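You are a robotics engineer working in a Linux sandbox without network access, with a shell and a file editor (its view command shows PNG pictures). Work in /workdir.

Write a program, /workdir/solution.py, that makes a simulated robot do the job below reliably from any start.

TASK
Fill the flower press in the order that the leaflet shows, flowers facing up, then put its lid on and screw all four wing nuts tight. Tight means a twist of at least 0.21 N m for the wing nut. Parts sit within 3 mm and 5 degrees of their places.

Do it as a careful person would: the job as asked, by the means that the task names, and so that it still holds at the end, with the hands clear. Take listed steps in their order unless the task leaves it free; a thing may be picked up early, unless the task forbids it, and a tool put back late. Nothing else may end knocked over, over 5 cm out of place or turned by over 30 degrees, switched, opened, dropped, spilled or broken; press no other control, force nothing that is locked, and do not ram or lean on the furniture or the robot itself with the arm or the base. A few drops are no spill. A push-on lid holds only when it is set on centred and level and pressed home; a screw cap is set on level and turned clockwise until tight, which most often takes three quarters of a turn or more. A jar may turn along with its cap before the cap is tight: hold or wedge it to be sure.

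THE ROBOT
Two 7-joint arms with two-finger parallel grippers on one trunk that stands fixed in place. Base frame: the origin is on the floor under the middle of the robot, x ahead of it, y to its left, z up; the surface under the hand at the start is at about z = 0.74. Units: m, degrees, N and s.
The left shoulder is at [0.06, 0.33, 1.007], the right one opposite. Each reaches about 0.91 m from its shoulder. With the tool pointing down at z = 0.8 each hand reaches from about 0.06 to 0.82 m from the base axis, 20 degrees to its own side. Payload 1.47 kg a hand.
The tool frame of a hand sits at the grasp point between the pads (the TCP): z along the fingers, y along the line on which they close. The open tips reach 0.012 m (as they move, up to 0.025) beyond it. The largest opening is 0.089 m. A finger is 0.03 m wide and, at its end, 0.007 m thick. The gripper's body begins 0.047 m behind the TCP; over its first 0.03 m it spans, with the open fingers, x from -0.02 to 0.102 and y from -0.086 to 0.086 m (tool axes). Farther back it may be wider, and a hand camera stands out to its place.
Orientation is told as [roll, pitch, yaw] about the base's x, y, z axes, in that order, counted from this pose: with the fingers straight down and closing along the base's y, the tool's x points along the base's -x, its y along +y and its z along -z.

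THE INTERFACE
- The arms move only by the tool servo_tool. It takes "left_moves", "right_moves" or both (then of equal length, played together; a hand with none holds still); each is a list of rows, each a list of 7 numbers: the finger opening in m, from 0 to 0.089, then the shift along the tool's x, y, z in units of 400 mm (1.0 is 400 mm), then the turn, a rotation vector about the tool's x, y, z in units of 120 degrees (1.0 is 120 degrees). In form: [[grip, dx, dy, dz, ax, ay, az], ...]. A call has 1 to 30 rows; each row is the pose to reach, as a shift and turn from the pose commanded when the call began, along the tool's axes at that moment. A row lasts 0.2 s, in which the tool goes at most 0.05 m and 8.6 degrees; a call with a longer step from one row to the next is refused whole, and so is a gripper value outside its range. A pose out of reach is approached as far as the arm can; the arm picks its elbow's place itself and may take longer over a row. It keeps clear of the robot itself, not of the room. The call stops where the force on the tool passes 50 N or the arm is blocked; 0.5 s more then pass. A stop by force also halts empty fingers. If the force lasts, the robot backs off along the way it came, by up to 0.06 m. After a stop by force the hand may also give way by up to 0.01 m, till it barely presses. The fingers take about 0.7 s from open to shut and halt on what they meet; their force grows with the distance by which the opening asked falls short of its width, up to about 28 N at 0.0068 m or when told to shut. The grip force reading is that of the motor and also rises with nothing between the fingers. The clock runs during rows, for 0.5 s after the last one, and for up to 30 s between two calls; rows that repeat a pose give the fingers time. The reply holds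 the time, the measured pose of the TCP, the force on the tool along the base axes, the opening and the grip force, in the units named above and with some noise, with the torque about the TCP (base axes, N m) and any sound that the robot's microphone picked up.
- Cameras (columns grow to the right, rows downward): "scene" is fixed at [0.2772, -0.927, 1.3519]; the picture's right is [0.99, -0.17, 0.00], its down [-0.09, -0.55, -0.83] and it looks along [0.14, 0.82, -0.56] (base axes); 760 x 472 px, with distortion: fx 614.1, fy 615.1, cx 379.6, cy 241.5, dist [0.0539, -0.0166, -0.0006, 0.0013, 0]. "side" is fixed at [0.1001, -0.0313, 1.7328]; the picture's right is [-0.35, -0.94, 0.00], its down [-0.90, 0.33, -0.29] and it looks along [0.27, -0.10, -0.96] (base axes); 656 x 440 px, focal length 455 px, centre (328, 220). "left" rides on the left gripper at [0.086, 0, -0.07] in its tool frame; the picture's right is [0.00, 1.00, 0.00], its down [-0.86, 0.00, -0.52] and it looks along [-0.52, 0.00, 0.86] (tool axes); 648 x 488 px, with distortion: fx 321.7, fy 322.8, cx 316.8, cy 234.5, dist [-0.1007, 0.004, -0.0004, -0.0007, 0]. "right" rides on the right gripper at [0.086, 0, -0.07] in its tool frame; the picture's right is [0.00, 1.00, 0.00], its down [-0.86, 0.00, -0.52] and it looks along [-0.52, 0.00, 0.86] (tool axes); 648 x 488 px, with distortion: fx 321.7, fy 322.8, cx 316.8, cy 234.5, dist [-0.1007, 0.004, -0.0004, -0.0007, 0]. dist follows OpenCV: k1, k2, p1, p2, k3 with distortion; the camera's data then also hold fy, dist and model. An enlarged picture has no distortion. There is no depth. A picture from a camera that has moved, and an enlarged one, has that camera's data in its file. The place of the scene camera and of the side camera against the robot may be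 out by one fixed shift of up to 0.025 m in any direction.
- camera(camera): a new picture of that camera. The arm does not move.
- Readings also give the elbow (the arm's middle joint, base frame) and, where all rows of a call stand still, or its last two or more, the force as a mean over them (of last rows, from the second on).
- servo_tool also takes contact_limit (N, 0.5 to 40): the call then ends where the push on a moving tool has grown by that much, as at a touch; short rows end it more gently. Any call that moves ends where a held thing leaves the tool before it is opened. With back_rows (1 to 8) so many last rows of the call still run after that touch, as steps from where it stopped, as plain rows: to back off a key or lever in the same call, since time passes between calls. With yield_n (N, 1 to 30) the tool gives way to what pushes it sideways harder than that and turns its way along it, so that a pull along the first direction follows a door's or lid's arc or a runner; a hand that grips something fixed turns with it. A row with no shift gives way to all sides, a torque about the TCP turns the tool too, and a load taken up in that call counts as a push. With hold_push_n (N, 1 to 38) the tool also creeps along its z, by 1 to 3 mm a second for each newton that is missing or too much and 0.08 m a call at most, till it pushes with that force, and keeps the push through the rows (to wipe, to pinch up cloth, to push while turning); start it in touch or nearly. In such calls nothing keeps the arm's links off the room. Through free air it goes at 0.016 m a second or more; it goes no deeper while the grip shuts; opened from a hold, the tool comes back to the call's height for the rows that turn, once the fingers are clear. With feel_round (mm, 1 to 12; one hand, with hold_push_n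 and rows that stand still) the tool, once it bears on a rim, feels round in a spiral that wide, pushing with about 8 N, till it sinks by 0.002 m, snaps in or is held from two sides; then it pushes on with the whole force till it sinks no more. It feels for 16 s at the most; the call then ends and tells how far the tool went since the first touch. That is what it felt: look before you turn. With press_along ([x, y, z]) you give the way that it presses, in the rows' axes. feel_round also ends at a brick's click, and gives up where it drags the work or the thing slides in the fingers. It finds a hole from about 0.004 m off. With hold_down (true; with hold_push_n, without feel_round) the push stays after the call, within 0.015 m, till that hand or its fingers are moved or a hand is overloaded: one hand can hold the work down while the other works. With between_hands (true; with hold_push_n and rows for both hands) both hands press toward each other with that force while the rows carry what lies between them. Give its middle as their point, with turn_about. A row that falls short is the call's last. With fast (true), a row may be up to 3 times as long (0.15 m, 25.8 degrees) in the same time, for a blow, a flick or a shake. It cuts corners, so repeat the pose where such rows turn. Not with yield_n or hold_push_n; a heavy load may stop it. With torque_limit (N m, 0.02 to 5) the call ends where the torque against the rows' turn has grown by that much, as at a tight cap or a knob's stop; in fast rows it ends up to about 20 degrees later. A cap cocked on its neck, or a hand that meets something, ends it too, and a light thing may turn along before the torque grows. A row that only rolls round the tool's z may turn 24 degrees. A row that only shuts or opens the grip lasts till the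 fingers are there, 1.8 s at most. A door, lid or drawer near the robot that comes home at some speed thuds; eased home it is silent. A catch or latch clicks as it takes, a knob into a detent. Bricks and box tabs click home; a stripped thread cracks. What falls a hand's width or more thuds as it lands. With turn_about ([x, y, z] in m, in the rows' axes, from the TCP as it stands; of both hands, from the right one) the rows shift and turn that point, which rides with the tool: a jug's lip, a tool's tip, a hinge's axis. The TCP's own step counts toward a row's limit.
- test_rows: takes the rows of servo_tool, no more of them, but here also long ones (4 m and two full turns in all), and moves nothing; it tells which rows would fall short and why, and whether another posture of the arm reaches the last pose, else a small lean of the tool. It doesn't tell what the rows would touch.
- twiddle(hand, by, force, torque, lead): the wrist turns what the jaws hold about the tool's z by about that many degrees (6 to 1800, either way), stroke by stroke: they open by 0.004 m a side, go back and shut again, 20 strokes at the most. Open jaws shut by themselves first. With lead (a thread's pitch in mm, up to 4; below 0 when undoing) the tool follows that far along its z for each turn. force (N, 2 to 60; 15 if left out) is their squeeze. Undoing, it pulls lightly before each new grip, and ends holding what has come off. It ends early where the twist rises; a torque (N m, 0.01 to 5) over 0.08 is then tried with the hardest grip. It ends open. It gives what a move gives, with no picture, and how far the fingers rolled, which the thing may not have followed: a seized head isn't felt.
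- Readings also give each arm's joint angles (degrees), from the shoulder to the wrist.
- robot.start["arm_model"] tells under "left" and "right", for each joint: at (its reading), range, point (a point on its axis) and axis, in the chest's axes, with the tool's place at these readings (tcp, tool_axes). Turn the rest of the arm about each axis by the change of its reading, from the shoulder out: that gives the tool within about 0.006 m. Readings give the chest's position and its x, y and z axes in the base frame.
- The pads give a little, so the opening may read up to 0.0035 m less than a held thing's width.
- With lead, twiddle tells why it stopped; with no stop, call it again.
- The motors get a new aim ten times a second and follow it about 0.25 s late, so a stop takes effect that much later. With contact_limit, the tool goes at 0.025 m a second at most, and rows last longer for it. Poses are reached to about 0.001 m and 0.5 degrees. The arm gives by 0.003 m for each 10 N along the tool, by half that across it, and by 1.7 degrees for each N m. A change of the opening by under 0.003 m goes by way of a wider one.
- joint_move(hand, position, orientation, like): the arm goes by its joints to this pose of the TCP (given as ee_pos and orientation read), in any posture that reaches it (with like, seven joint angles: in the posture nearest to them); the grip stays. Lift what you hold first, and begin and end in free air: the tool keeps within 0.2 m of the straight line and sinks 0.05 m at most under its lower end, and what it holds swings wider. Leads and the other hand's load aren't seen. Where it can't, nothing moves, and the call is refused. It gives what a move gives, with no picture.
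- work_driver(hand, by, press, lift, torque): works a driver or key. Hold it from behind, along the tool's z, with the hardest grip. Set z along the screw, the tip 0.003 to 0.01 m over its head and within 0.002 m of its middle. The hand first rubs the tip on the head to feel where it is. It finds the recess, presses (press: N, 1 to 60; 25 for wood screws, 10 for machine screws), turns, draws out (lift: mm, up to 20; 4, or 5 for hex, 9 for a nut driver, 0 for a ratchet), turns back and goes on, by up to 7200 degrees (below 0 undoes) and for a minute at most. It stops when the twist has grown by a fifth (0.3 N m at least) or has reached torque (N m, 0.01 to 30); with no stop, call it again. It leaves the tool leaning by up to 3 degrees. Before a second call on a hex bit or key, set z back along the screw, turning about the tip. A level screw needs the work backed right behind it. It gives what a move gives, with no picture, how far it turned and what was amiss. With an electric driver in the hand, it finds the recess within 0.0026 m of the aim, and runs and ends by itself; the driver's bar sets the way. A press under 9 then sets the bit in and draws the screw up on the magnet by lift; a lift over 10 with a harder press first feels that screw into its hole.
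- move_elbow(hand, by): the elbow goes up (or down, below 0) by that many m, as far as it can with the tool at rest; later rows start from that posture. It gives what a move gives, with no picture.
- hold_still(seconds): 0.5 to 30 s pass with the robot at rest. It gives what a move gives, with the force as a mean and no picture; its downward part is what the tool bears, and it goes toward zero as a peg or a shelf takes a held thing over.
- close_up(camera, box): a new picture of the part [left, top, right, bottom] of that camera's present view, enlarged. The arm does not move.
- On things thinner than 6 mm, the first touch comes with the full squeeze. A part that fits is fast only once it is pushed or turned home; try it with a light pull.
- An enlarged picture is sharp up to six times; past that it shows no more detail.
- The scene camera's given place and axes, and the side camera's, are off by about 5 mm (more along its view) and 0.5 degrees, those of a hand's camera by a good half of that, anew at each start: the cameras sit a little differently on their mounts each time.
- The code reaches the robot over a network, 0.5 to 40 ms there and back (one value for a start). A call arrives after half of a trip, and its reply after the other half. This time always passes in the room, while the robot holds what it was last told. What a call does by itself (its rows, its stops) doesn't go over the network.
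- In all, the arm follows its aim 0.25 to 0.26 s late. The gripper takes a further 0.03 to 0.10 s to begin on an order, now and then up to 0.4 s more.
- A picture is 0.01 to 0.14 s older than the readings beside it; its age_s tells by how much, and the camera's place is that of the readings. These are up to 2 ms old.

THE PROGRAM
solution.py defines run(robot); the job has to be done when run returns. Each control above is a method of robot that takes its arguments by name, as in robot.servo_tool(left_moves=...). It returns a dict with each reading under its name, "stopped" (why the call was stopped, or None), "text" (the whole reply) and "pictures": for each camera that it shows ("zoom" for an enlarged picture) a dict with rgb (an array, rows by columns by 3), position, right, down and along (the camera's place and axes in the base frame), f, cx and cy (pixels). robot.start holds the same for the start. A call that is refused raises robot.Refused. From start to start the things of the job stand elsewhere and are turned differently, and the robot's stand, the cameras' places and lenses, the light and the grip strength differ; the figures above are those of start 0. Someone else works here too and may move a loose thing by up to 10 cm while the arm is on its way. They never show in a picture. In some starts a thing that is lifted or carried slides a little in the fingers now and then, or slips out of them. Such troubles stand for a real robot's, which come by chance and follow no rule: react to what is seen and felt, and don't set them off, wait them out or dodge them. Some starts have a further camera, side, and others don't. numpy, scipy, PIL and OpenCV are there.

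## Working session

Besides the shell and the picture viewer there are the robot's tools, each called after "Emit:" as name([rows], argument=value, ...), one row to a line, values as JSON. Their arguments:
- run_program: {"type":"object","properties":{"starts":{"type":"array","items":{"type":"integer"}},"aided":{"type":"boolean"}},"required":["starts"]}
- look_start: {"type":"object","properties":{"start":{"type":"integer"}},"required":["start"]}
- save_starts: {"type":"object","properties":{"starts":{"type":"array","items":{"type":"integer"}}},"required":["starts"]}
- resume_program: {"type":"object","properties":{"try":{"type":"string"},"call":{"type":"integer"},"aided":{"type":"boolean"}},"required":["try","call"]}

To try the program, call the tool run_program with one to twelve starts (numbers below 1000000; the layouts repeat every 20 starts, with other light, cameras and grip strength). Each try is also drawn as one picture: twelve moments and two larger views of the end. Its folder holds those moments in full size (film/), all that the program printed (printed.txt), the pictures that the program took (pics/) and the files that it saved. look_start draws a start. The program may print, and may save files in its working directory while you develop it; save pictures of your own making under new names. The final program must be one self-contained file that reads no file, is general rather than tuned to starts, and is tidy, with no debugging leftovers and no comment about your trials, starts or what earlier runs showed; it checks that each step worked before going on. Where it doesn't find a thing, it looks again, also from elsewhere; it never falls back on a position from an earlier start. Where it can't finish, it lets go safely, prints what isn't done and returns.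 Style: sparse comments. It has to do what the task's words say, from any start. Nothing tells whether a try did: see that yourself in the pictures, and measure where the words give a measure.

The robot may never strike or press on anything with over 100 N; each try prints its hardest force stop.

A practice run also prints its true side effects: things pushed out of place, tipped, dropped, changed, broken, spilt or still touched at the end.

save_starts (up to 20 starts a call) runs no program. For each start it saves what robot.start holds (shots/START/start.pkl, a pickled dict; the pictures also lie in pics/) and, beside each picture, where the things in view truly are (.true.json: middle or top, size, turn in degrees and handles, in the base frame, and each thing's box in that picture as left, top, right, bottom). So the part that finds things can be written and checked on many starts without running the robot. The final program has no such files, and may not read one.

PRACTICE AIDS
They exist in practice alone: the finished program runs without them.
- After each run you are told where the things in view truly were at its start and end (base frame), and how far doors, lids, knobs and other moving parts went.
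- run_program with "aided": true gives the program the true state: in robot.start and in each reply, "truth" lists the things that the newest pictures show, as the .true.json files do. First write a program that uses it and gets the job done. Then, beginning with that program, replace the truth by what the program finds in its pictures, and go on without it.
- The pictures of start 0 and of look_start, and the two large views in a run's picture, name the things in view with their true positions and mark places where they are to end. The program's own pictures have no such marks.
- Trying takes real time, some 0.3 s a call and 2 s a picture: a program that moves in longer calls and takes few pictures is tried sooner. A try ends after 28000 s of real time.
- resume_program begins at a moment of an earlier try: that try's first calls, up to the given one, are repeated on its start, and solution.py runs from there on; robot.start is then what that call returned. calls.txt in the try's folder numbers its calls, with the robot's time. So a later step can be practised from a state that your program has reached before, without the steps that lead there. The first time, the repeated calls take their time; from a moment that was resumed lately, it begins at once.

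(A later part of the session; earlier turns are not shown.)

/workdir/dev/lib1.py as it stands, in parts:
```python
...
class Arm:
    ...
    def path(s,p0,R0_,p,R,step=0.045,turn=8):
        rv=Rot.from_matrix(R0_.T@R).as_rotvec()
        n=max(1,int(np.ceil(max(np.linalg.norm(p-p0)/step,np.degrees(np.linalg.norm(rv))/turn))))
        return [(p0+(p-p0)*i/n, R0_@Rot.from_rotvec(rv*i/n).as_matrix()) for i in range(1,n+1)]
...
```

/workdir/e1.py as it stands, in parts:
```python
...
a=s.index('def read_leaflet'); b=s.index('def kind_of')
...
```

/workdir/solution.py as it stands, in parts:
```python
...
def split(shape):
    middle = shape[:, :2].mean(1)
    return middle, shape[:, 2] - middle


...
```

Emit:
run_program(starts=[252,253,254,255,256,257,258,259,260,261,262,263])

```text
start 252: the program ran to its end; ended at 1381 s after 696 calls; force stops 0; side effects: none; picture: runs/036_start252/film.png
truly, at the start (base frame, m): corrugated card middle [0.41, 0.29, 0.808], turned -90.0 degrees; pansy blotter middle [0.564, -0.21, 0.808], turned -90.0 degrees; corrugated card middle [0.485, 0.29, 0.808], turned -90.0 degrees; fern blotter middle [0.489, -0.35, 0.808], turned -90.0 degrees; corrugated card middle [0.56, 0.29, 0.808], turned -90.0 degrees; marigold blotter middle [0.414, -0.225, 0.808], turned -90.0 degrees; flower press lid middle [0.55, 0.133, 0.76], turned -90.0 degrees; wing nut middle [0.459, -0.131, 0.756], turned -52.0 degrees; wing nut middle [0.592, 0.24, 0.756], turned -115.0 degrees; wing nut middle [0.399, -0.31, 0.756], turned -7.0 degrees; wing nut middle [0.346, -0.218, 0.748], turned -24.0 degrees; flower press base middle [0.53, -0.035, 0.768], turned -90.0 degrees; flower press drawing board middle [0.52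, -0.035, 0.75], turned -90.0 degrees
truly, at the end (base frame, m): corrugated card middle [0.531, -0.037, 0.768], turned -90.0 degrees; pansy blotter middle [0.531, -0.037, 0.761], turned -90.0 degrees; corrugated card middle [0.531, -0.037, 0.763], turned -90.0 degrees; fern blotter middle [0.531, -0.037, 0.766], turned -90.0 degrees; corrugated card middle [0.53, -0.034, 0.758], turned -90.0 degrees; marigold blotter middle [0.531, -0.037, 0.771], turned -90.0 degrees; flower press lid middle [0.531, -0.036, 0.784], turned -90.0 degrees; wing nut middle [0.478, 0.018, 0.789], turned -173.0 degrees; wing nut middle [0.477, -0.088, 0.789], turned 164.0 degrees; wing nut middle [0.584, 0.017, 0.789], turned 173.0 degrees; wing nut middle [0.583, -0.089, 0.789], turned 157.0 degrees

start 253: the program ran to its end; ended at 1237 s after 619 calls; force stops 0; side effects: none; picture: runs/036_start253/film.png
truly, at the start (base frame, m): corrugated card middle [0.46, 0.24, 0.808], turned -90.0 degrees; pansy blotter middle [0.614, -0.26, 0.808], turned -90.0 degrees; corrugated card middle [0.535, 0.24, 0.808], turned -90.0 degrees; fern blotter middle [0.539, -0.4, 0.808], turned -90.0 degrees; corrugated card middle [0.61, 0.24, 0.808], turned -90.0 degrees; marigold blotter middle [0.464, -0.275, 0.808], turned -90.0 degrees; flower press lid middle [0.6, 0.083, 0.76], turned -90.0 degrees; wing nut middle [0.705, 0.047, 0.756], turned -6.0 degrees; wing nut middle [0.486, -0.108, 0.756], turned -145.0 degrees; wing nut middle [0.579, -0.281, 0.756], turned 151.0 degrees; wing nut middle [0.411, -0.267, 0.748], turned -118.0 degrees; flower press base middle [0.58, -0.085, 0.768], turned -90.0 degrees; flower press drawing board middle [0.57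, -0.085, 0.75], turned -90.0 degrees
truly, at the end (base frame, m): corrugated card middle [0.58, -0.087, 0.768], turned -90.0 degrees; pansy blotter middle [0.581, -0.085, 0.761], turned -89.0 degrees; corrugated card middle [0.58, -0.087, 0.763], turned -90.0 degrees; fern blotter middle [0.58, -0.087, 0.766], turned -90.0 degrees; corrugated card middle [0.58, -0.087, 0.758], turned -90.0 degrees; marigold blotter middle [0.58, -0.087, 0.771], turned -90.0 degrees; flower press lid middle [0.581, -0.086, 0.784], turned 89.0 degrees; wing nut middle [0.632, -0.139, 0.789], turned 159.0 degrees; wing nut middle [0.634, -0.033, 0.789], turned -2.0 degrees; wing nut middle [0.526, -0.138, 0.789], turned -10.0 degrees; wing nut middle [0.528, -0.032, 0.789], turned -178.0 degrees

start 254: the program ran to its end; ended at 1314 s after 654 calls; force stops 0; side effects: none; picture: runs/036_start254/film.png
truly, at the start (base frame, m): corrugated card middle [0.51, 0.19, 0.808], turned -90.0 degrees; pansy blotter middle [0.665, -0.31, 0.808], turned -90.0 degrees; corrugated card middle [0.585, 0.19, 0.808], turned -90.0 degrees; fern blotter middle [0.59, -0.45, 0.808], turned -90.0 degrees; corrugated card middle [0.66, 0.19, 0.808], turned -90.0 degrees; marigold blotter middle [0.515, -0.325, 0.808], turned -90.0 degrees; flower press lid middle [0.621, 0.038, 0.76], turned 12.0 degrees; wing nut middle [0.724, -0.102, 0.756], turned -142.0 degrees; wing nut middle [0.757, -0.05, 0.756], turned -38.0 degrees; wing nut middle [0.444, -0.341, 0.748], turned 129.0 degrees; wing nut middle [0.462, 0.092, 0.749], turned 59.0 degrees; flower press drawing board middle [0.62, -0.135, 0.75], turned -90.0 degrees; flower press base middle [0.63, -0.135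, 0.768], turned -90.0 degrees
truly, at the end (base frame, m): corrugated card middle [0.627, -0.137, 0.768], turned -91.0 degrees; pansy blotter middle [0.626, -0.135, 0.761], turned -92.0 degrees; corrugated card middle [0.627, -0.137, 0.763], turned -91.0 degrees; fern blotter middle [0.627, -0.137, 0.766], turned -91.0 degrees; corrugated card middle [0.626, -0.136, 0.758], turned -92.0 degrees; marigold blotter middle [0.627, -0.137, 0.771], turned -91.0 degrees; flower press lid middle [0.626, -0.136, 0.784], turned -91.0 degrees; wing nut middle [0.573, -0.188, 0.789], turned -65.0 degrees; wing nut middle [0.681, -0.083, 0.789], turned 155.0 degrees; wing nut middle [0.575, -0.082, 0.789], turned -7.0 degrees; wing nut middle [0.679, -0.189, 0.789], turned -42.0 degrees

start 255: the program ran to its end; ended at 1267 s after 629 calls; force stops 0; side effects: none; picture: runs/036_start255/film.png
truly, at the start (base frame, m): corrugated card middle [0.41, 0.29, 0.808], turned -90.0 degrees; pansy blotter middle [0.564, -0.21, 0.808], turned -90.0 degrees; corrugated card middle [0.485, 0.29, 0.808], turned -90.0 degrees; fern blotter middle [0.489, -0.35, 0.808], turned -90.0 degrees; corrugated card middle [0.56, 0.29, 0.808], turned -90.0 degrees; marigold blotter middle [0.414, -0.225, 0.808], turned -90.0 degrees; flower press lid middle [0.55, 0.133, 0.76], turned -90.0 degrees; wing nut middle [0.514, 0.266, 0.756], turned -79.0 degrees; wing nut middle [0.64, 0.026, 0.756], turned 178.0 degrees; wing nut middle [0.664, -0.199, 0.756], turned -13.0 degrees; wing nut middle [0.535, -0.292, 0.756], turned -144.0 degrees; flower press base middle [0.53, -0.035, 0.768], turned -90.0 degrees; flower press drawing board middle [0.52, -0.035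, 0.75], turned -90.0 degrees
truly, at the end (base frame, m): corrugated card middle [0.53, -0.034, 0.768], turned -91.0 degrees; pansy blotter middle [0.53, -0.036, 0.761], turned -91.0 degrees; corrugated card middle [0.53, -0.034, 0.763], turned -91.0 degrees; fern blotter middle [0.53, -0.034, 0.766], turned -91.0 degrees; corrugated card middle [0.53, -0.035, 0.758], turned -92.0 degrees; marigold blotter middle [0.53, -0.034, 0.771], turned -91.0 degrees; flower press lid middle [0.53, -0.034, 0.784], turned 89.0 degrees; wing nut middle [0.478, 0.019, 0.789], turned -178.0 degrees; wing nut middle [0.584, 0.018, 0.789], turned -179.0 degrees; wing nut middle [0.477, -0.087, 0.789], turned -11.0 degrees; wing nut middle [0.583, -0.088, 0.789], turned 168.0 degrees

start 256: the program ran to its end; ended at 1297 s after 621 calls; force stops 0; side effects: none; picture: runs/036_start256/film.png
truly, at the start (base frame, m): corrugated card middle [0.51, 0.19, 0.808], turned -90.0 degrees; pansy blotter middle [0.664, -0.31, 0.808], turned -90.0 degrees; corrugated card middle [0.585, 0.19, 0.808], turned -90.0 degrees; fern blotter middle [0.589, -0.45, 0.808], turned -90.0 degrees; corrugated card middle [0.66, 0.19, 0.808], turned -90.0 degrees; marigold blotter middle [0.514, -0.325, 0.808], turned -90.0 degrees; flower press lid middle [0.65, 0.033, 0.76], turned -90.0 degrees; wing nut middle [0.757, -0.093, 0.756], turned -140.0 degrees; wing nut middle [0.742, -0.214, 0.756], turned 46.0 degrees; wing nut middle [0.707, -0.354, 0.756], turned -116.0 degrees; wing nut middle [0.495, -0.009, 0.756], turned 111.0 degrees; flower press base middle [0.63, -0.135, 0.768], turned -90.0 degrees; flower press drawing board middle [0.62, -0.135, 0.75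], turned -90.0 degrees
truly, at the end (base frame, m): corrugated card middle [0.63, -0.136, 0.768], turned -92.0 degrees; pansy blotter middle [0.63, -0.134, 0.761], turned -92.0 degrees; corrugated card middle [0.63, -0.136, 0.763], turned -91.0 degrees; fern blotter middle [0.63, -0.136, 0.766], turned -92.0 degrees; corrugated card middle [0.63, -0.135, 0.758], turned -91.0 degrees; marigold blotter middle [0.63, -0.136, 0.771], turned -92.0 degrees; flower press lid middle [0.629, -0.135, 0.784], turned -91.0 degrees; wing nut middle [0.577, -0.081, 0.789], turned 157.0 degrees; wing nut middle [0.683, -0.083, 0.789], turned -33.0 degrees; wing nut middle [0.682, -0.189, 0.789], turned 134.0 degrees; wing nut middle [0.576, -0.187, 0.789], turned -36.0 degrees

start 257: the program ran to its end; ended at 1272 s after 639 calls; force stops 0; side effects: none; picture: runs/036_start257/film.png
truly, at the start (base frame, m): corrugated card middle [0.36, 0.09, 0.808], turned -90.0 degrees; pansy blotter middle [0.514, -0.41, 0.808], turned -90.0 degrees; corrugated card middle [0.435, 0.09, 0.808], turned -90.0 degrees; fern blotter middle [0.439, -0.55, 0.808], turned -90.0 degrees; corrugated card middle [0.51, 0.09, 0.808], turned -90.0 degrees; marigold blotter middle [0.364, -0.425, 0.808], turned -90.0 degrees; flower press lid middle [0.5, -0.067, 0.76], turned -90.0 degrees; wing nut middle [0.332, 0.118, 0.756], turned 129.0 degrees; wing nut middle [0.393, -0.094, 0.756], turned 136.0 degrees; wing nut middle [0.401, -0.032, 0.756], turned 99.0 degrees; wing nut middle [0.332, -0.556, 0.756], turned -158.0 degrees; flower press base middle [0.48, -0.235, 0.768], turned -90.0 degrees; flower press drawing board middle [0.47, -0.235, 0.75],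 turned -90.0 degrees
truly, at the end (base frame, m): corrugated card middle [0.48, -0.237, 0.768], turned -92.0 degrees; pansy blotter middle [0.479, -0.237, 0.761], turned -92.0 degrees; corrugated card middle [0.48, -0.237, 0.763], turned -92.0 degrees; fern blotter middle [0.48, -0.237, 0.766], turned -92.0 degrees; corrugated card middle [0.479, -0.235, 0.758], turned -91.0 degrees; marigold blotter middle [0.48, -0.237, 0.771], turned -92.0 degrees; flower press lid middle [0.48, -0.236, 0.784], turned -91.0 degrees; wing nut middle [0.427, -0.182, 0.789], turned -25.0 degrees; wing nut middle [0.533, -0.183, 0.789], turned -36.0 degrees; wing nut middle [0.426, -0.288, 0.789], turned -41.0 degrees; wing nut middle [0.532, -0.289, 0.789], turned 46.0 degrees; flower press base middle [0.479, -0.236, 0.768], turned -91.0 degrees; flower press drawing board middle [0.469, -0.236, 0.75], turned -90.0 degrees

start 258: the program ran to its end; ended at 1210 s after 603 calls; force stops 0; side effects: none; picture: runs/036_start258/film.png
truly, at the start (base frame, m): corrugated card middle [0.46, 0.14, 0.808], turned -90.0 degrees; pansy blotter middle [0.614, -0.36, 0.808], turned -90.0 degrees; corrugated card middle [0.535, 0.14, 0.808], turned -90.0 degrees; fern blotter middle [0.539, -0.5, 0.808], turned -90.0 degrees; corrugated card middle [0.61, 0.14, 0.808], turned -90.0 degrees; marigold blotter middle [0.464, -0.375, 0.808], turned -90.0 degrees; flower press lid middle [0.6, -0.017, 0.76], turned -90.0 degrees; wing nut middle [0.394, -0.307, 0.748], turned 57.0 degrees; wing nut middle [0.425, -0.238, 0.756], turned -177.0 degrees; wing nut middle [0.447, -0.466, 0.756], turned 155.0 degrees; wing nut middle [0.447, -0.072, 0.756],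 turned -116.0 degrees; flower press base middle [0.58, -0.185, 0.768], turned -90.0 degrees; flower press drawing board middle [0.57, -0.185, 0.75], turned -90.0 degrees
truly, at the end (base frame, m): corrugated card middle [0.579, -0.185, 0.768], turned -90.0 degrees; pansy blotter middle [0.578, -0.185, 0.761], turned -90.0 degrees; corrugated card middle [0.579, -0.184, 0.763], turned -90.0 degrees; fern blotter middle [0.579, -0.184, 0.766], turned -90.0 degrees; corrugated card middle [0.578, -0.185, 0.758], turned -91.0 degrees; marigold blotter middle [0.579, -0.185, 0.771], turned -90.0 degrees; flower press lid middle [0.579, -0.185, 0.784], turned -91.0 degrees; wing nut middle [0.632, -0.132, 0.789], turned -21.0 degrees; wing nut middle [0.631, -0.238, 0.789], turned -44.0 degrees; wing nut middle [0.525, -0.237, 0.789], turned -43.0 degrees; wing nut middle [0.526, -0.131, 0.789], turned 162.0 degrees

start 259: the program ran to its end; ended at 1260 s after 620 calls; force stops 0; side effects: none; picture: runs/036_start259/film.png
truly, at the start (base frame, m): corrugated card middle [0.46, 0.19, 0.808], turned -90.0 degrees; pansy blotter middle [0.615, -0.31, 0.808], turned -90.0 degrees; corrugated card middle [0.535, 0.19, 0.808], turned -90.0 degrees; fern blotter middle [0.54, -0.45, 0.808], turned -90.0 degrees; corrugated card middle [0.61, 0.19, 0.808], turned -90.0 degrees; marigold blotter middle [0.465, -0.325, 0.808], turned -90.0 degrees; flower press lid middle [0.48, 0.037, 0.76], turned 77.0 degrees; wing nut middle [0.567, -0.238, 0.756], turned -63.0 degrees; wing nut middle [0.423, -0.33, 0.756], turned -137.0 degrees; wing nut middle [0.693, -0.279, 0.756], turned -88.0 degrees; wing nut middle [0.395, -0.373, 0.748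], turned 136.0 degrees; flower press base middle [0.58, -0.135, 0.768], turned -90.0 degrees; flower press drawing board middle [0.57, -0.135, 0.75], turned -90.0 degrees
truly, at the end (base frame, m): corrugated card middle [0.576, -0.139, 0.768], turned -92.0 degrees; pansy blotter middle [0.576, -0.138, 0.761], turned -92.0 degrees; corrugated card middle [0.576, -0.139, 0.763], turned -92.0 degrees; fern blotter middle [0.576, -0.139, 0.766], turned -92.0 degrees; corrugated card middle [0.575, -0.138, 0.758], turned -91.0 degrees; marigold blotter middle [0.576, -0.139, 0.771], turned -92.0 degrees; flower press lid middle [0.576, -0.138, 0.784], turned -91.0 degrees; wing nut middle [0.63, -0.084, 0.789], turned 168.0 degrees; wing nut middle [0.524, -0.083, 0.789], turned 155.0 degrees; wing nut middle [0.523, -0.189, 0.789], turned 136.0 degrees; wing nut middle [0.629, -0.19, 0.789], turned -30.0 degrees

start 260: the program ran to its end; ended at 1304 s after 643 calls; force stops 0; side effects: none; picture: runs/036_start260/film.png
truly, at the start (base frame, m): corrugated card middle [0.36, 0.14, 0.808], turned -90.0 degrees; pansy blotter middle [0.514, -0.36, 0.808], turned -90.0 degrees; corrugated card middle [0.435, 0.14, 0.808], turned -90.0 degrees; fern blotter middle [0.439, -0.5, 0.808], turned -90.0 degrees; corrugated card middle [0.51, 0.14, 0.808], turned -90.0 degrees; marigold blotter middle [0.364, -0.375, 0.808], turned -90.0 degrees; flower press lid middle [0.5, -0.017, 0.76], turned -90.0 degrees; wing nut middle [0.484, -0.317, 0.756], turned 111.0 degrees; wing nut middle [0.605, -0.035, 0.756], turned -135.0 degrees; wing nut middle [0.356, 0.052, 0.756], turned -106.0 degrees; wing nut middle [0.419, -0.291, 0.756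], turned 136.0 degrees; flower press base middle [0.48, -0.185, 0.768], turned -90.0 degrees; flower press drawing board middle [0.47, -0.185, 0.75], turned -90.0 degrees
truly, at the end (base frame, m): corrugated card middle [0.479, -0.184, 0.768], turned -91.0 degrees; pansy blotter middle [0.48, -0.182, 0.761], turned -91.0 degrees; corrugated card middle [0.48, -0.184, 0.763], turned -91.0 degrees; fern blotter middle [0.48, -0.184, 0.766], turned -91.0 degrees; corrugated card middle [0.48, -0.185, 0.758], turned -92.0 degrees; marigold blotter middle [0.479, -0.184, 0.771], turned -91.0 degrees; flower press lid middle [0.479, -0.184, 0.784], turned 89.0 degrees; wing nut middle [0.532, -0.238, 0.789], turned -30.0 degrees; wing nut middle [0.534, -0.132, 0.789], turned 166.0 degrees; wing nut middle [0.426, -0.237, 0.789], turned 157.0 degrees; wing nut middle [0.428, -0.131, 0.789], turned -4.0 degrees

start 261: the program ran to its end; ended at 2127 s after 1083 calls; force stops 0; side effects: none; picture: runs/036_start261/film.png
truly, at the start (base frame, m): corrugated card middle [0.51, 0.24, 0.808], turned -90.0 degrees; pansy blotter middle [0.664, -0.26, 0.808], turned -90.0 degrees; corrugated card middle [0.585, 0.24, 0.808], turned -90.0 degrees; fern blotter middle [0.589, -0.4, 0.808], turned -90.0 degrees; corrugated card middle [0.66, 0.24, 0.808], turned -90.0 degrees; marigold blotter middle [0.514, -0.275, 0.808], turned -90.0 degrees; flower press lid middle [0.65, 0.083, 0.76], turned -90.0 degrees; wing nut middle [0.54, 0.308, 0.756], turned -47.0 degrees; wing nut middle [0.759, 0.092, 0.756], turned -175.0 degrees; wing nut middle [0.731, -0.151, 0.756], turned 39.0 degrees; wing nut middle [0.515, 0.035, 0.756], turned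 -75.0 degrees; flower press base middle [0.63, -0.085, 0.768], turned -90.0 degrees; flower press drawing board middle [0.62, -0.085, 0.75], turned -90.0 degrees
truly, at the end (base frame, m): corrugated card middle [0.629, -0.085, 0.768], turned -90.0 degrees; pansy blotter middle [0.63, -0.083, 0.761], turned -90.0 degrees; corrugated card middle [0.63, -0.083, 0.763], turned -90.0 degrees; fern blotter middle [0.63, -0.083, 0.766], turned -89.0 degrees; corrugated card middle [0.63, -0.085, 0.758], turned -91.0 degrees; marigold blotter middle [0.63, -0.083, 0.771], turned -90.0 degrees; flower press lid middle [0.63, -0.084, 0.784], turned 90.0 degrees; wing nut middle [0.577, -0.137, 0.789], turned 171.0 degrees; wing nut middle [0.683, -0.138, 0.789], turned -27.0 degrees; wing nut middle [0.684, -0.032, 0.789], turned -10.0 degrees; wing nut middle [0.578, -0.031, 0.789], turned -6.0 degrees

start 262: the program ran to its end; ended at 1288 s after 653 calls; force stops 0; side effects: none; picture: runs/036_start262/film.png
truly, at the start (base frame, m): corrugated card middle [0.41, 0.19, 0.808], turned -90.0 degrees; pansy blotter middle [0.564, -0.31, 0.808], turned -90.0 degrees; corrugated card middle [0.485, 0.19, 0.808], turned -90.0 degrees; fern blotter middle [0.489, -0.45, 0.808], turned -90.0 degrees; corrugated card middle [0.56, 0.19, 0.808], turned -90.0 degrees; marigold blotter middle [0.414, -0.325, 0.808], turned -90.0 degrees; flower press lid middle [0.55, 0.033, 0.76], turned -90.0 degrees; wing nut middle [0.414, 0.097, 0.756], turned 58.0 degrees; wing nut middle [0.346, -0.251, 0.748], turned 122.0 degrees; wing nut middle [0.352, -0.329, 0.748], turned -77.0 degrees; wing nut middle [0.652, -0.286, 0.756], turned -81.0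 degrees; flower press base middle [0.53, -0.135, 0.768], turned -90.0 degrees; flower press drawing board middle [0.52, -0.135, 0.75], turned -90.0 degrees
truly, at the end (base frame, m): corrugated card middle [0.53, -0.134, 0.768], turned -91.0 degrees; pansy blotter middle [0.529, -0.133, 0.761], turned -91.0 degrees; corrugated card middle [0.53, -0.134, 0.763], turned -92.0 degrees; fern blotter middle [0.53, -0.134, 0.766], turned -91.0 degrees; corrugated card middle [0.529, -0.135, 0.758], turned -92.0 degrees; marigold blotter middle [0.53, -0.134, 0.771], turned -92.0 degrees; flower press lid middle [0.53, -0.134, 0.784], turned -91.0 degrees; wing nut middle [0.582, -0.188, 0.789], turned 150.0 degrees; wing nut middle [0.476, -0.187, 0.789], turned -9.0 degrees; wing nut middle [0.477, -0.081, 0.789], turned -179.0 degrees; wing nut middle [0.583, -0.082, 0.789], turned 161.0 degrees

start 263: the program ran to its end; ended at 1274 s after 641 calls; force stops 0; side effects: none; picture: runs/036_start263/film.png
truly, at the start (base frame, m): corrugated card middle [0.46, 0.09, 0.808], turned -90.0 degrees; pansy blotter middle [0.614, -0.41, 0.808], turned -90.0 degrees; corrugated card middle [0.535, 0.09, 0.808], turned -90.0 degrees; fern blotter middle [0.539, -0.55, 0.808], turned -90.0 degrees; corrugated card middle [0.61, 0.09, 0.808], turned -90.0 degrees; marigold blotter middle [0.464, -0.425, 0.808], turned -90.0 degrees; flower press lid middle [0.6, -0.067, 0.76], turned -90.0 degrees; wing nut middle [0.641, 0.084, 0.756], turned -68.0 degrees; wing nut middle [0.674, -0.386, 0.756], turned -90.0 degrees; wing nut middle [0.484, -0.312, 0.756], turned -54.0 degrees; wing nut middle [0.683, -0.231, 0.756], turned 164.0 degrees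; flower press base middle [0.58, -0.235, 0.768], turned -90.0 degrees; flower press drawing board middle [0.57, -0.235, 0.75], turned -90.0 degrees
truly, at the end (base frame, m): corrugated card middle [0.579, -0.235, 0.768], turned -93.0 degrees; pansy blotter middle [0.579, -0.235, 0.761], turned -92.0 degrees; corrugated card middle [0.579, -0.235, 0.763], turned -93.0 degrees; fern blotter middle [0.579, -0.235, 0.766], turned -93.0 degrees; corrugated card middle [0.578, -0.234, 0.758], turned -93.0 degrees; marigold blotter middle [0.579, -0.235, 0.771], turned -92.0 degrees; flower press lid middle [0.579, -0.234, 0.784], turned 89.0 degrees; wing nut middle [0.524, -0.287, 0.789], turned 150.0 degrees; wing nut middle [0.632, -0.183, 0.789], turned 160.0 degrees; wing nut middle [0.63, -0.289, 0.789], turned 145.0 degrees; wing nut middle [0.526, -0.181, 0.789], turned -11.0 degrees
```

```bash
cd /workdir; for d in runs/036_*; do echo "== $d printed: $(cat $d/printed.txt | head -3) | left: $(grep -c 'left the' $d/calls.txt)"; done; head -20 runs/036_start261/calls.txt | cut -c1-200; ls runs/036_start261; ls runs/036_start261/pics | wc -l; ls runs/036_start261/pics | head
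```

```text
== runs/036_start252 printed:  | left: 0
== runs/036_start253 printed:  | left: 0
== runs/036_start254 printed:  | left: 0
== runs/036_start255 printed:  | left: 0
== runs/036_start256 printed:  | left: 0
== runs/036_start257 printed:  | left: 0
== runs/036_start258 printed:  | left: 0
== runs/036_start259 printed:  | left: 0
== runs/036_start260 printed:  | left: 0
== runs/036_start261 printed:  | left: 0
== runs/036_start262 printed:  | left: 0
== runs/036_start263 printed:  | left: 0
1 2.2 s servo_tool
2 5.1 s joint_move
3 6.2 s hold_still
4 6.2 s camera
5 8.7 s servo_tool
6 12.3 s joint_move
7 13.3 s hold_still
8 13.4 s camera
9 18.1 s servo_tool
10 18.1 s camera
11 21.1 s servo_tool
12 21.2 s close_up
13 24.7 s servo_tool
14 24.7 s close_up
15 27.7 s servo_tool
16 27.7 s close_up
17 30.4 s servo_tool
18 30.5 s close_up
19 33.9 s servo_tool
20 36.9 s servo_tool
calls.txt
film
film.png
pics
printed.txt
solution.py
316
000_left.json
000_left.png
000_right.json
000_right.png
000_scene.json
000_scene.png
000_side.json
000_side.png
005_right.json
005_right.png
```

View /workdir/runs/036_start261/film.png

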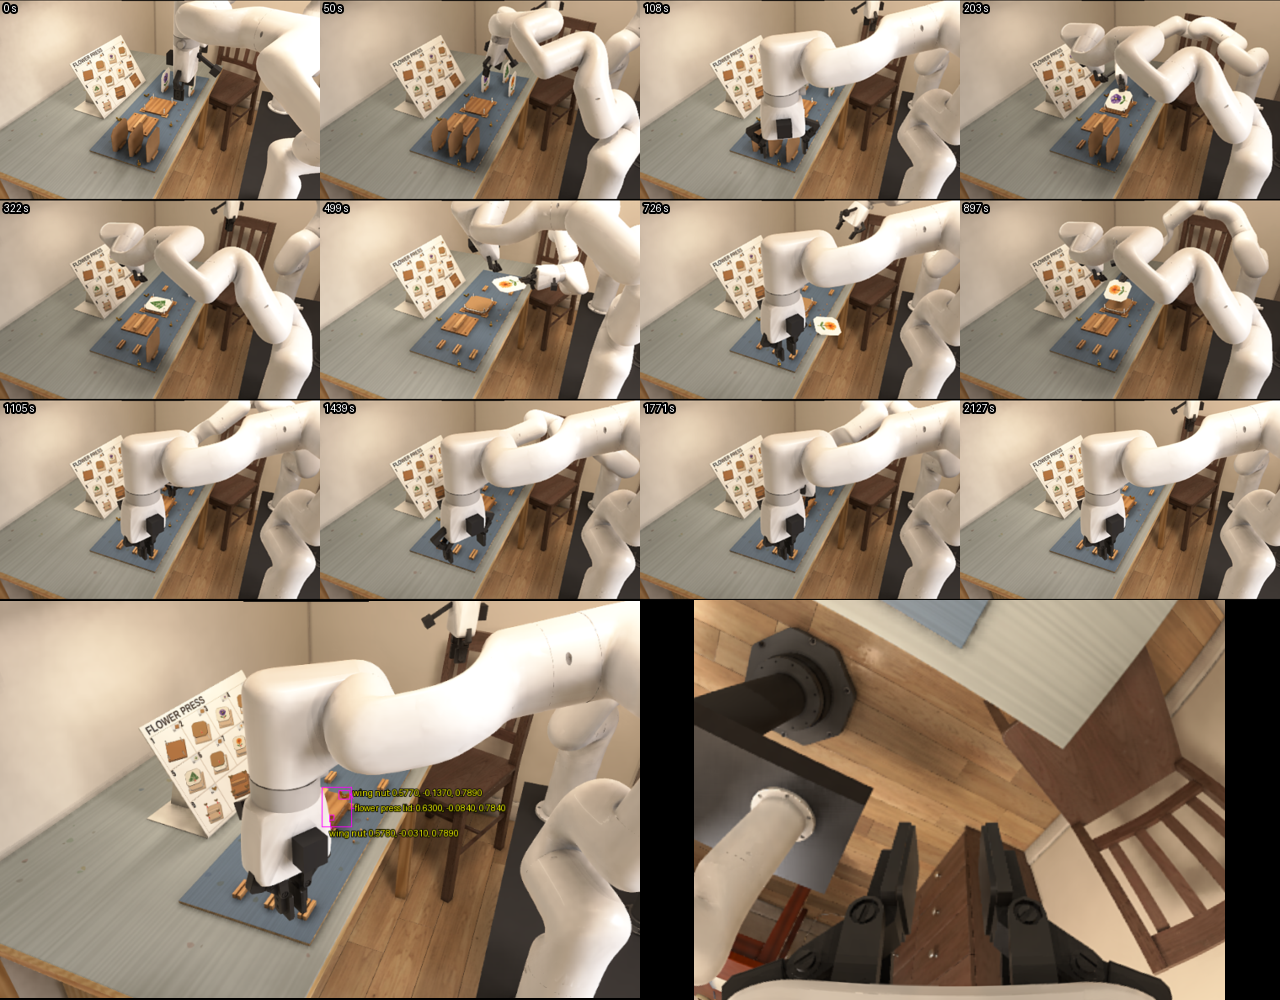

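```bash
cd /workdir; md5sum solution.py final_036.py; awk '$2>360 && $2<960 && ($4=="camera"||$4=="close_up"){printf "%s:%d ",$1,$2}' runs/036_start261/calls.txt; echo; cat > strip.py <<'E'
import sys,glob,cv2,numpy as np
run,t0,t1,cols,w=sys.argv[1],float(sys.argv[2]),float(sys.argv[3]),int(sys.argv[4]),int(sys.argv[5])
P=[]
for l in open(f'runs/{run}/calls.txt'):
    n,t,_,name=l.split()[:4]
    if name in('camera','close_up') and t0<float(t)<t1:
        f=glob.glob(f'runs/{run}/pics/{int(n)+1:03d}_*.png')
        if not f: continue
        im=cv2.resize(cv2.imread(f[0]),(w,w*3//4),interpolation=cv2.INTER_AREA)
        cv2.putText(im,f'{n} t{float(t):.0f}',(2,12),0,.42,(0,255,255),1); P.append(im)
P+=[P[0]*0]*(-len(P)%cols)
cv2.imwrite('v/a.png',np.vstack([np.hstack(P[i:i+cols]) for i in range(0,len(P),cols)]))
E
python3 strip.py 036_start261 360 960 8 190
```

```text
f019171e00a174b4527670ce9994df12  solution.py
f019171e00a174b4527670ce9994df12  final_036.py
184:372 186:376 197:397 199:398 201:400 203:405 205:407 207:410 209:413 211:415 228:446 230:448 232:450 234:454 236:456 238:460 240:463 242:465 258:499 279:548 281:550 283:552 285:556 287:559 289:562 291:564 293:567 295:570 297:573 307:597 309:599 311:601 313:605 315:607 317:611 319:613 321:616 323:619 325:622 340:657 363:715 365:717 367:719 369:723 371:726 373:729 375:731 377:734 379:737 381:740 398:778 400:781 402:785 412:812 414:813 416:815 418:820 420:822 422:826 424:828 426:831 428:834 430:837 446:873 457:896 470:918 472:920 477:930 482:939 488:954 
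```

View /workdir/v/a.png

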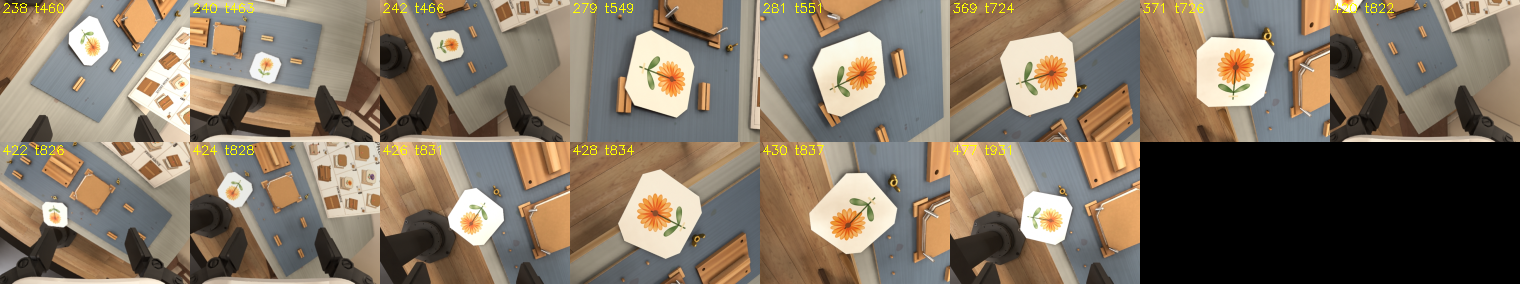

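```bash
cd /workdir && cat > strip.py <<'E'
import sys,glob,cv2,os,numpy as np
run,t0,t1,cols,w=sys.argv[1],float(sys.argv[2]),float(sys.argv[3]),int(sys.argv[4]),int(sys.argv[5])
F=sorted((f for f in glob.glob(f'runs/{run}/pics/*.png') if not os.path.basename(f).startswith('000')),key=lambda f:int(os.path.basename(f).split('_')[0]))
L=[l.split() for l in open(f'runs/{run}/calls.txt')]; L=[l for l in L if l[3] in('camera','close_up')]
print(len(F),len(L)); P=[]
for f,(n,t,*_) in zip(F,L):
    if t0<float(t)<t1:
        im=cv2.resize(cv2.imread(f),(w,w*3//4),interpolation=cv2.INTER_AREA)
        cv2.putText(im,f'{n} t{float(t):.0f}',(2,12),0,.42,(0,255,255),1); P.append(im)
P+=[P[0]*0]*(-len(P)%cols)
cv2.imwrite('v/a.png',np.vstack([np.hstack(P[i:i+cols]) for i in range(0,len(P),cols)]))
E
python3 strip.py 036_start261 360 960 9 170; awk '$1>=184 && $1<=412 && !($4=="camera"||$4=="close_up"){printf "%s:%.1f%s ",$1,$2,($4=="servo_tool"?"":substr($4,1,1))} $1>=184 && $1<=412 && ($4=="camera"||$4=="close_up"){printf "* "}' runs/036_start261/calls.txt
```

```text
154 154
* 185:376.3 * 187:378.2j 188:379.3 189:383.3 190:384.4 191:386.3 192:389.4 193:390.3 194:391.9 195:393.0 196:397.1 * 198:398.8 * 200:400.8 * 202:405.0 * 204:407.4 * 206:410.2 * 208:413.0 * 210:415.2 * 212:419.1 213:421.0j 214:424.1 215:426.1h 216:427.9 217:429.0 218:430.1 219:431.2 220:432.4 221:434.5 222:435.6 223:436.8 224:437.7 225:439.2 226:441.1 227:446.3 * 229:447.9 * 231:450.0 * 233:454.3 * 235:456.7 * 237:460.0 * 239:462.9 * 241:465.5 * 243:470.0 244:472.1h 245:473.6j 246:476.7 247:478.8h 248:480.5 249:481.4 250:482.6 251:484.9 252:486.2 253:489.3 254:491.1 255:493.4 256:494.6 257:499.0 * 259:500.0 260:506.1 261:508.6 262:509.7 263:510.6 264:511.6 265:513.6h 266:520.1 267:524.0 268:525.0 269:526.5 270:528.8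 271:533.3 272:535.5j 273:536.2 274:538.3h 275:539.0 276:541.0h 277:545.2j 278:548.9 * 280:550.5 * 282:552.6 * 284:556.9 * 286:559.2 * 288:562.7 * 290:564.7 * 292:567.6 * 294:570.7 * 296:573.7 * 298:578.2 299:581.6 300:588.2 301:590.2h 302:591.3 303:592.0 304:593.6 305:594.7 306:597.4 * 308:599.1 * 310:601.1 * 312:605.4 * 314:607.8 * 316:611.3 * 318:613.3 * 320:616.1 * 322:619.3 * 324:622.3 * 326:627.5 327:629.2j 328:633.6 329:635.7h 330:638.2 331:639.3 332:641.2 333:642.4 334:645.5 335:647.4 336:650.1j 337:651.2 338:653.2h 339:657.5 * 341:660.9 342:668.2 343:670.5 344:671.7 345:672.6 346:673.9 347:676.0h 348:682.5 349:685.0 350:687.1h 351:688.0 352:688.7 353:690.8h 354:692.7 355:693.6 356:695.6h 357:696.4 358:698.4h 359:702.5j 360:706.3 361:711.9j 362:715.6 * 364:717.3 * 366:719.4 * 368:723.6 * 370:726.0 * 372:729.6 * 374:731.6 * 376:734.6 * 378:737.8 * 380:740.8 * 382:746.3 383:748.4h 384:749.9j 385:754.3 386:756.8 387:758.8h 388:759.8 389:760.9 390:762.0 391:764.0 392:764.9 393:768.0 394:769.9 395:773.1j 396:774.3 397:778.6 * 399:781.6 * 401:785.1 * 403:792.9 404:796.6 405:797.5 406:799.5h 407:800.5 408:802.7 409:807.2 410:810.0j 411:812.1 * 
```

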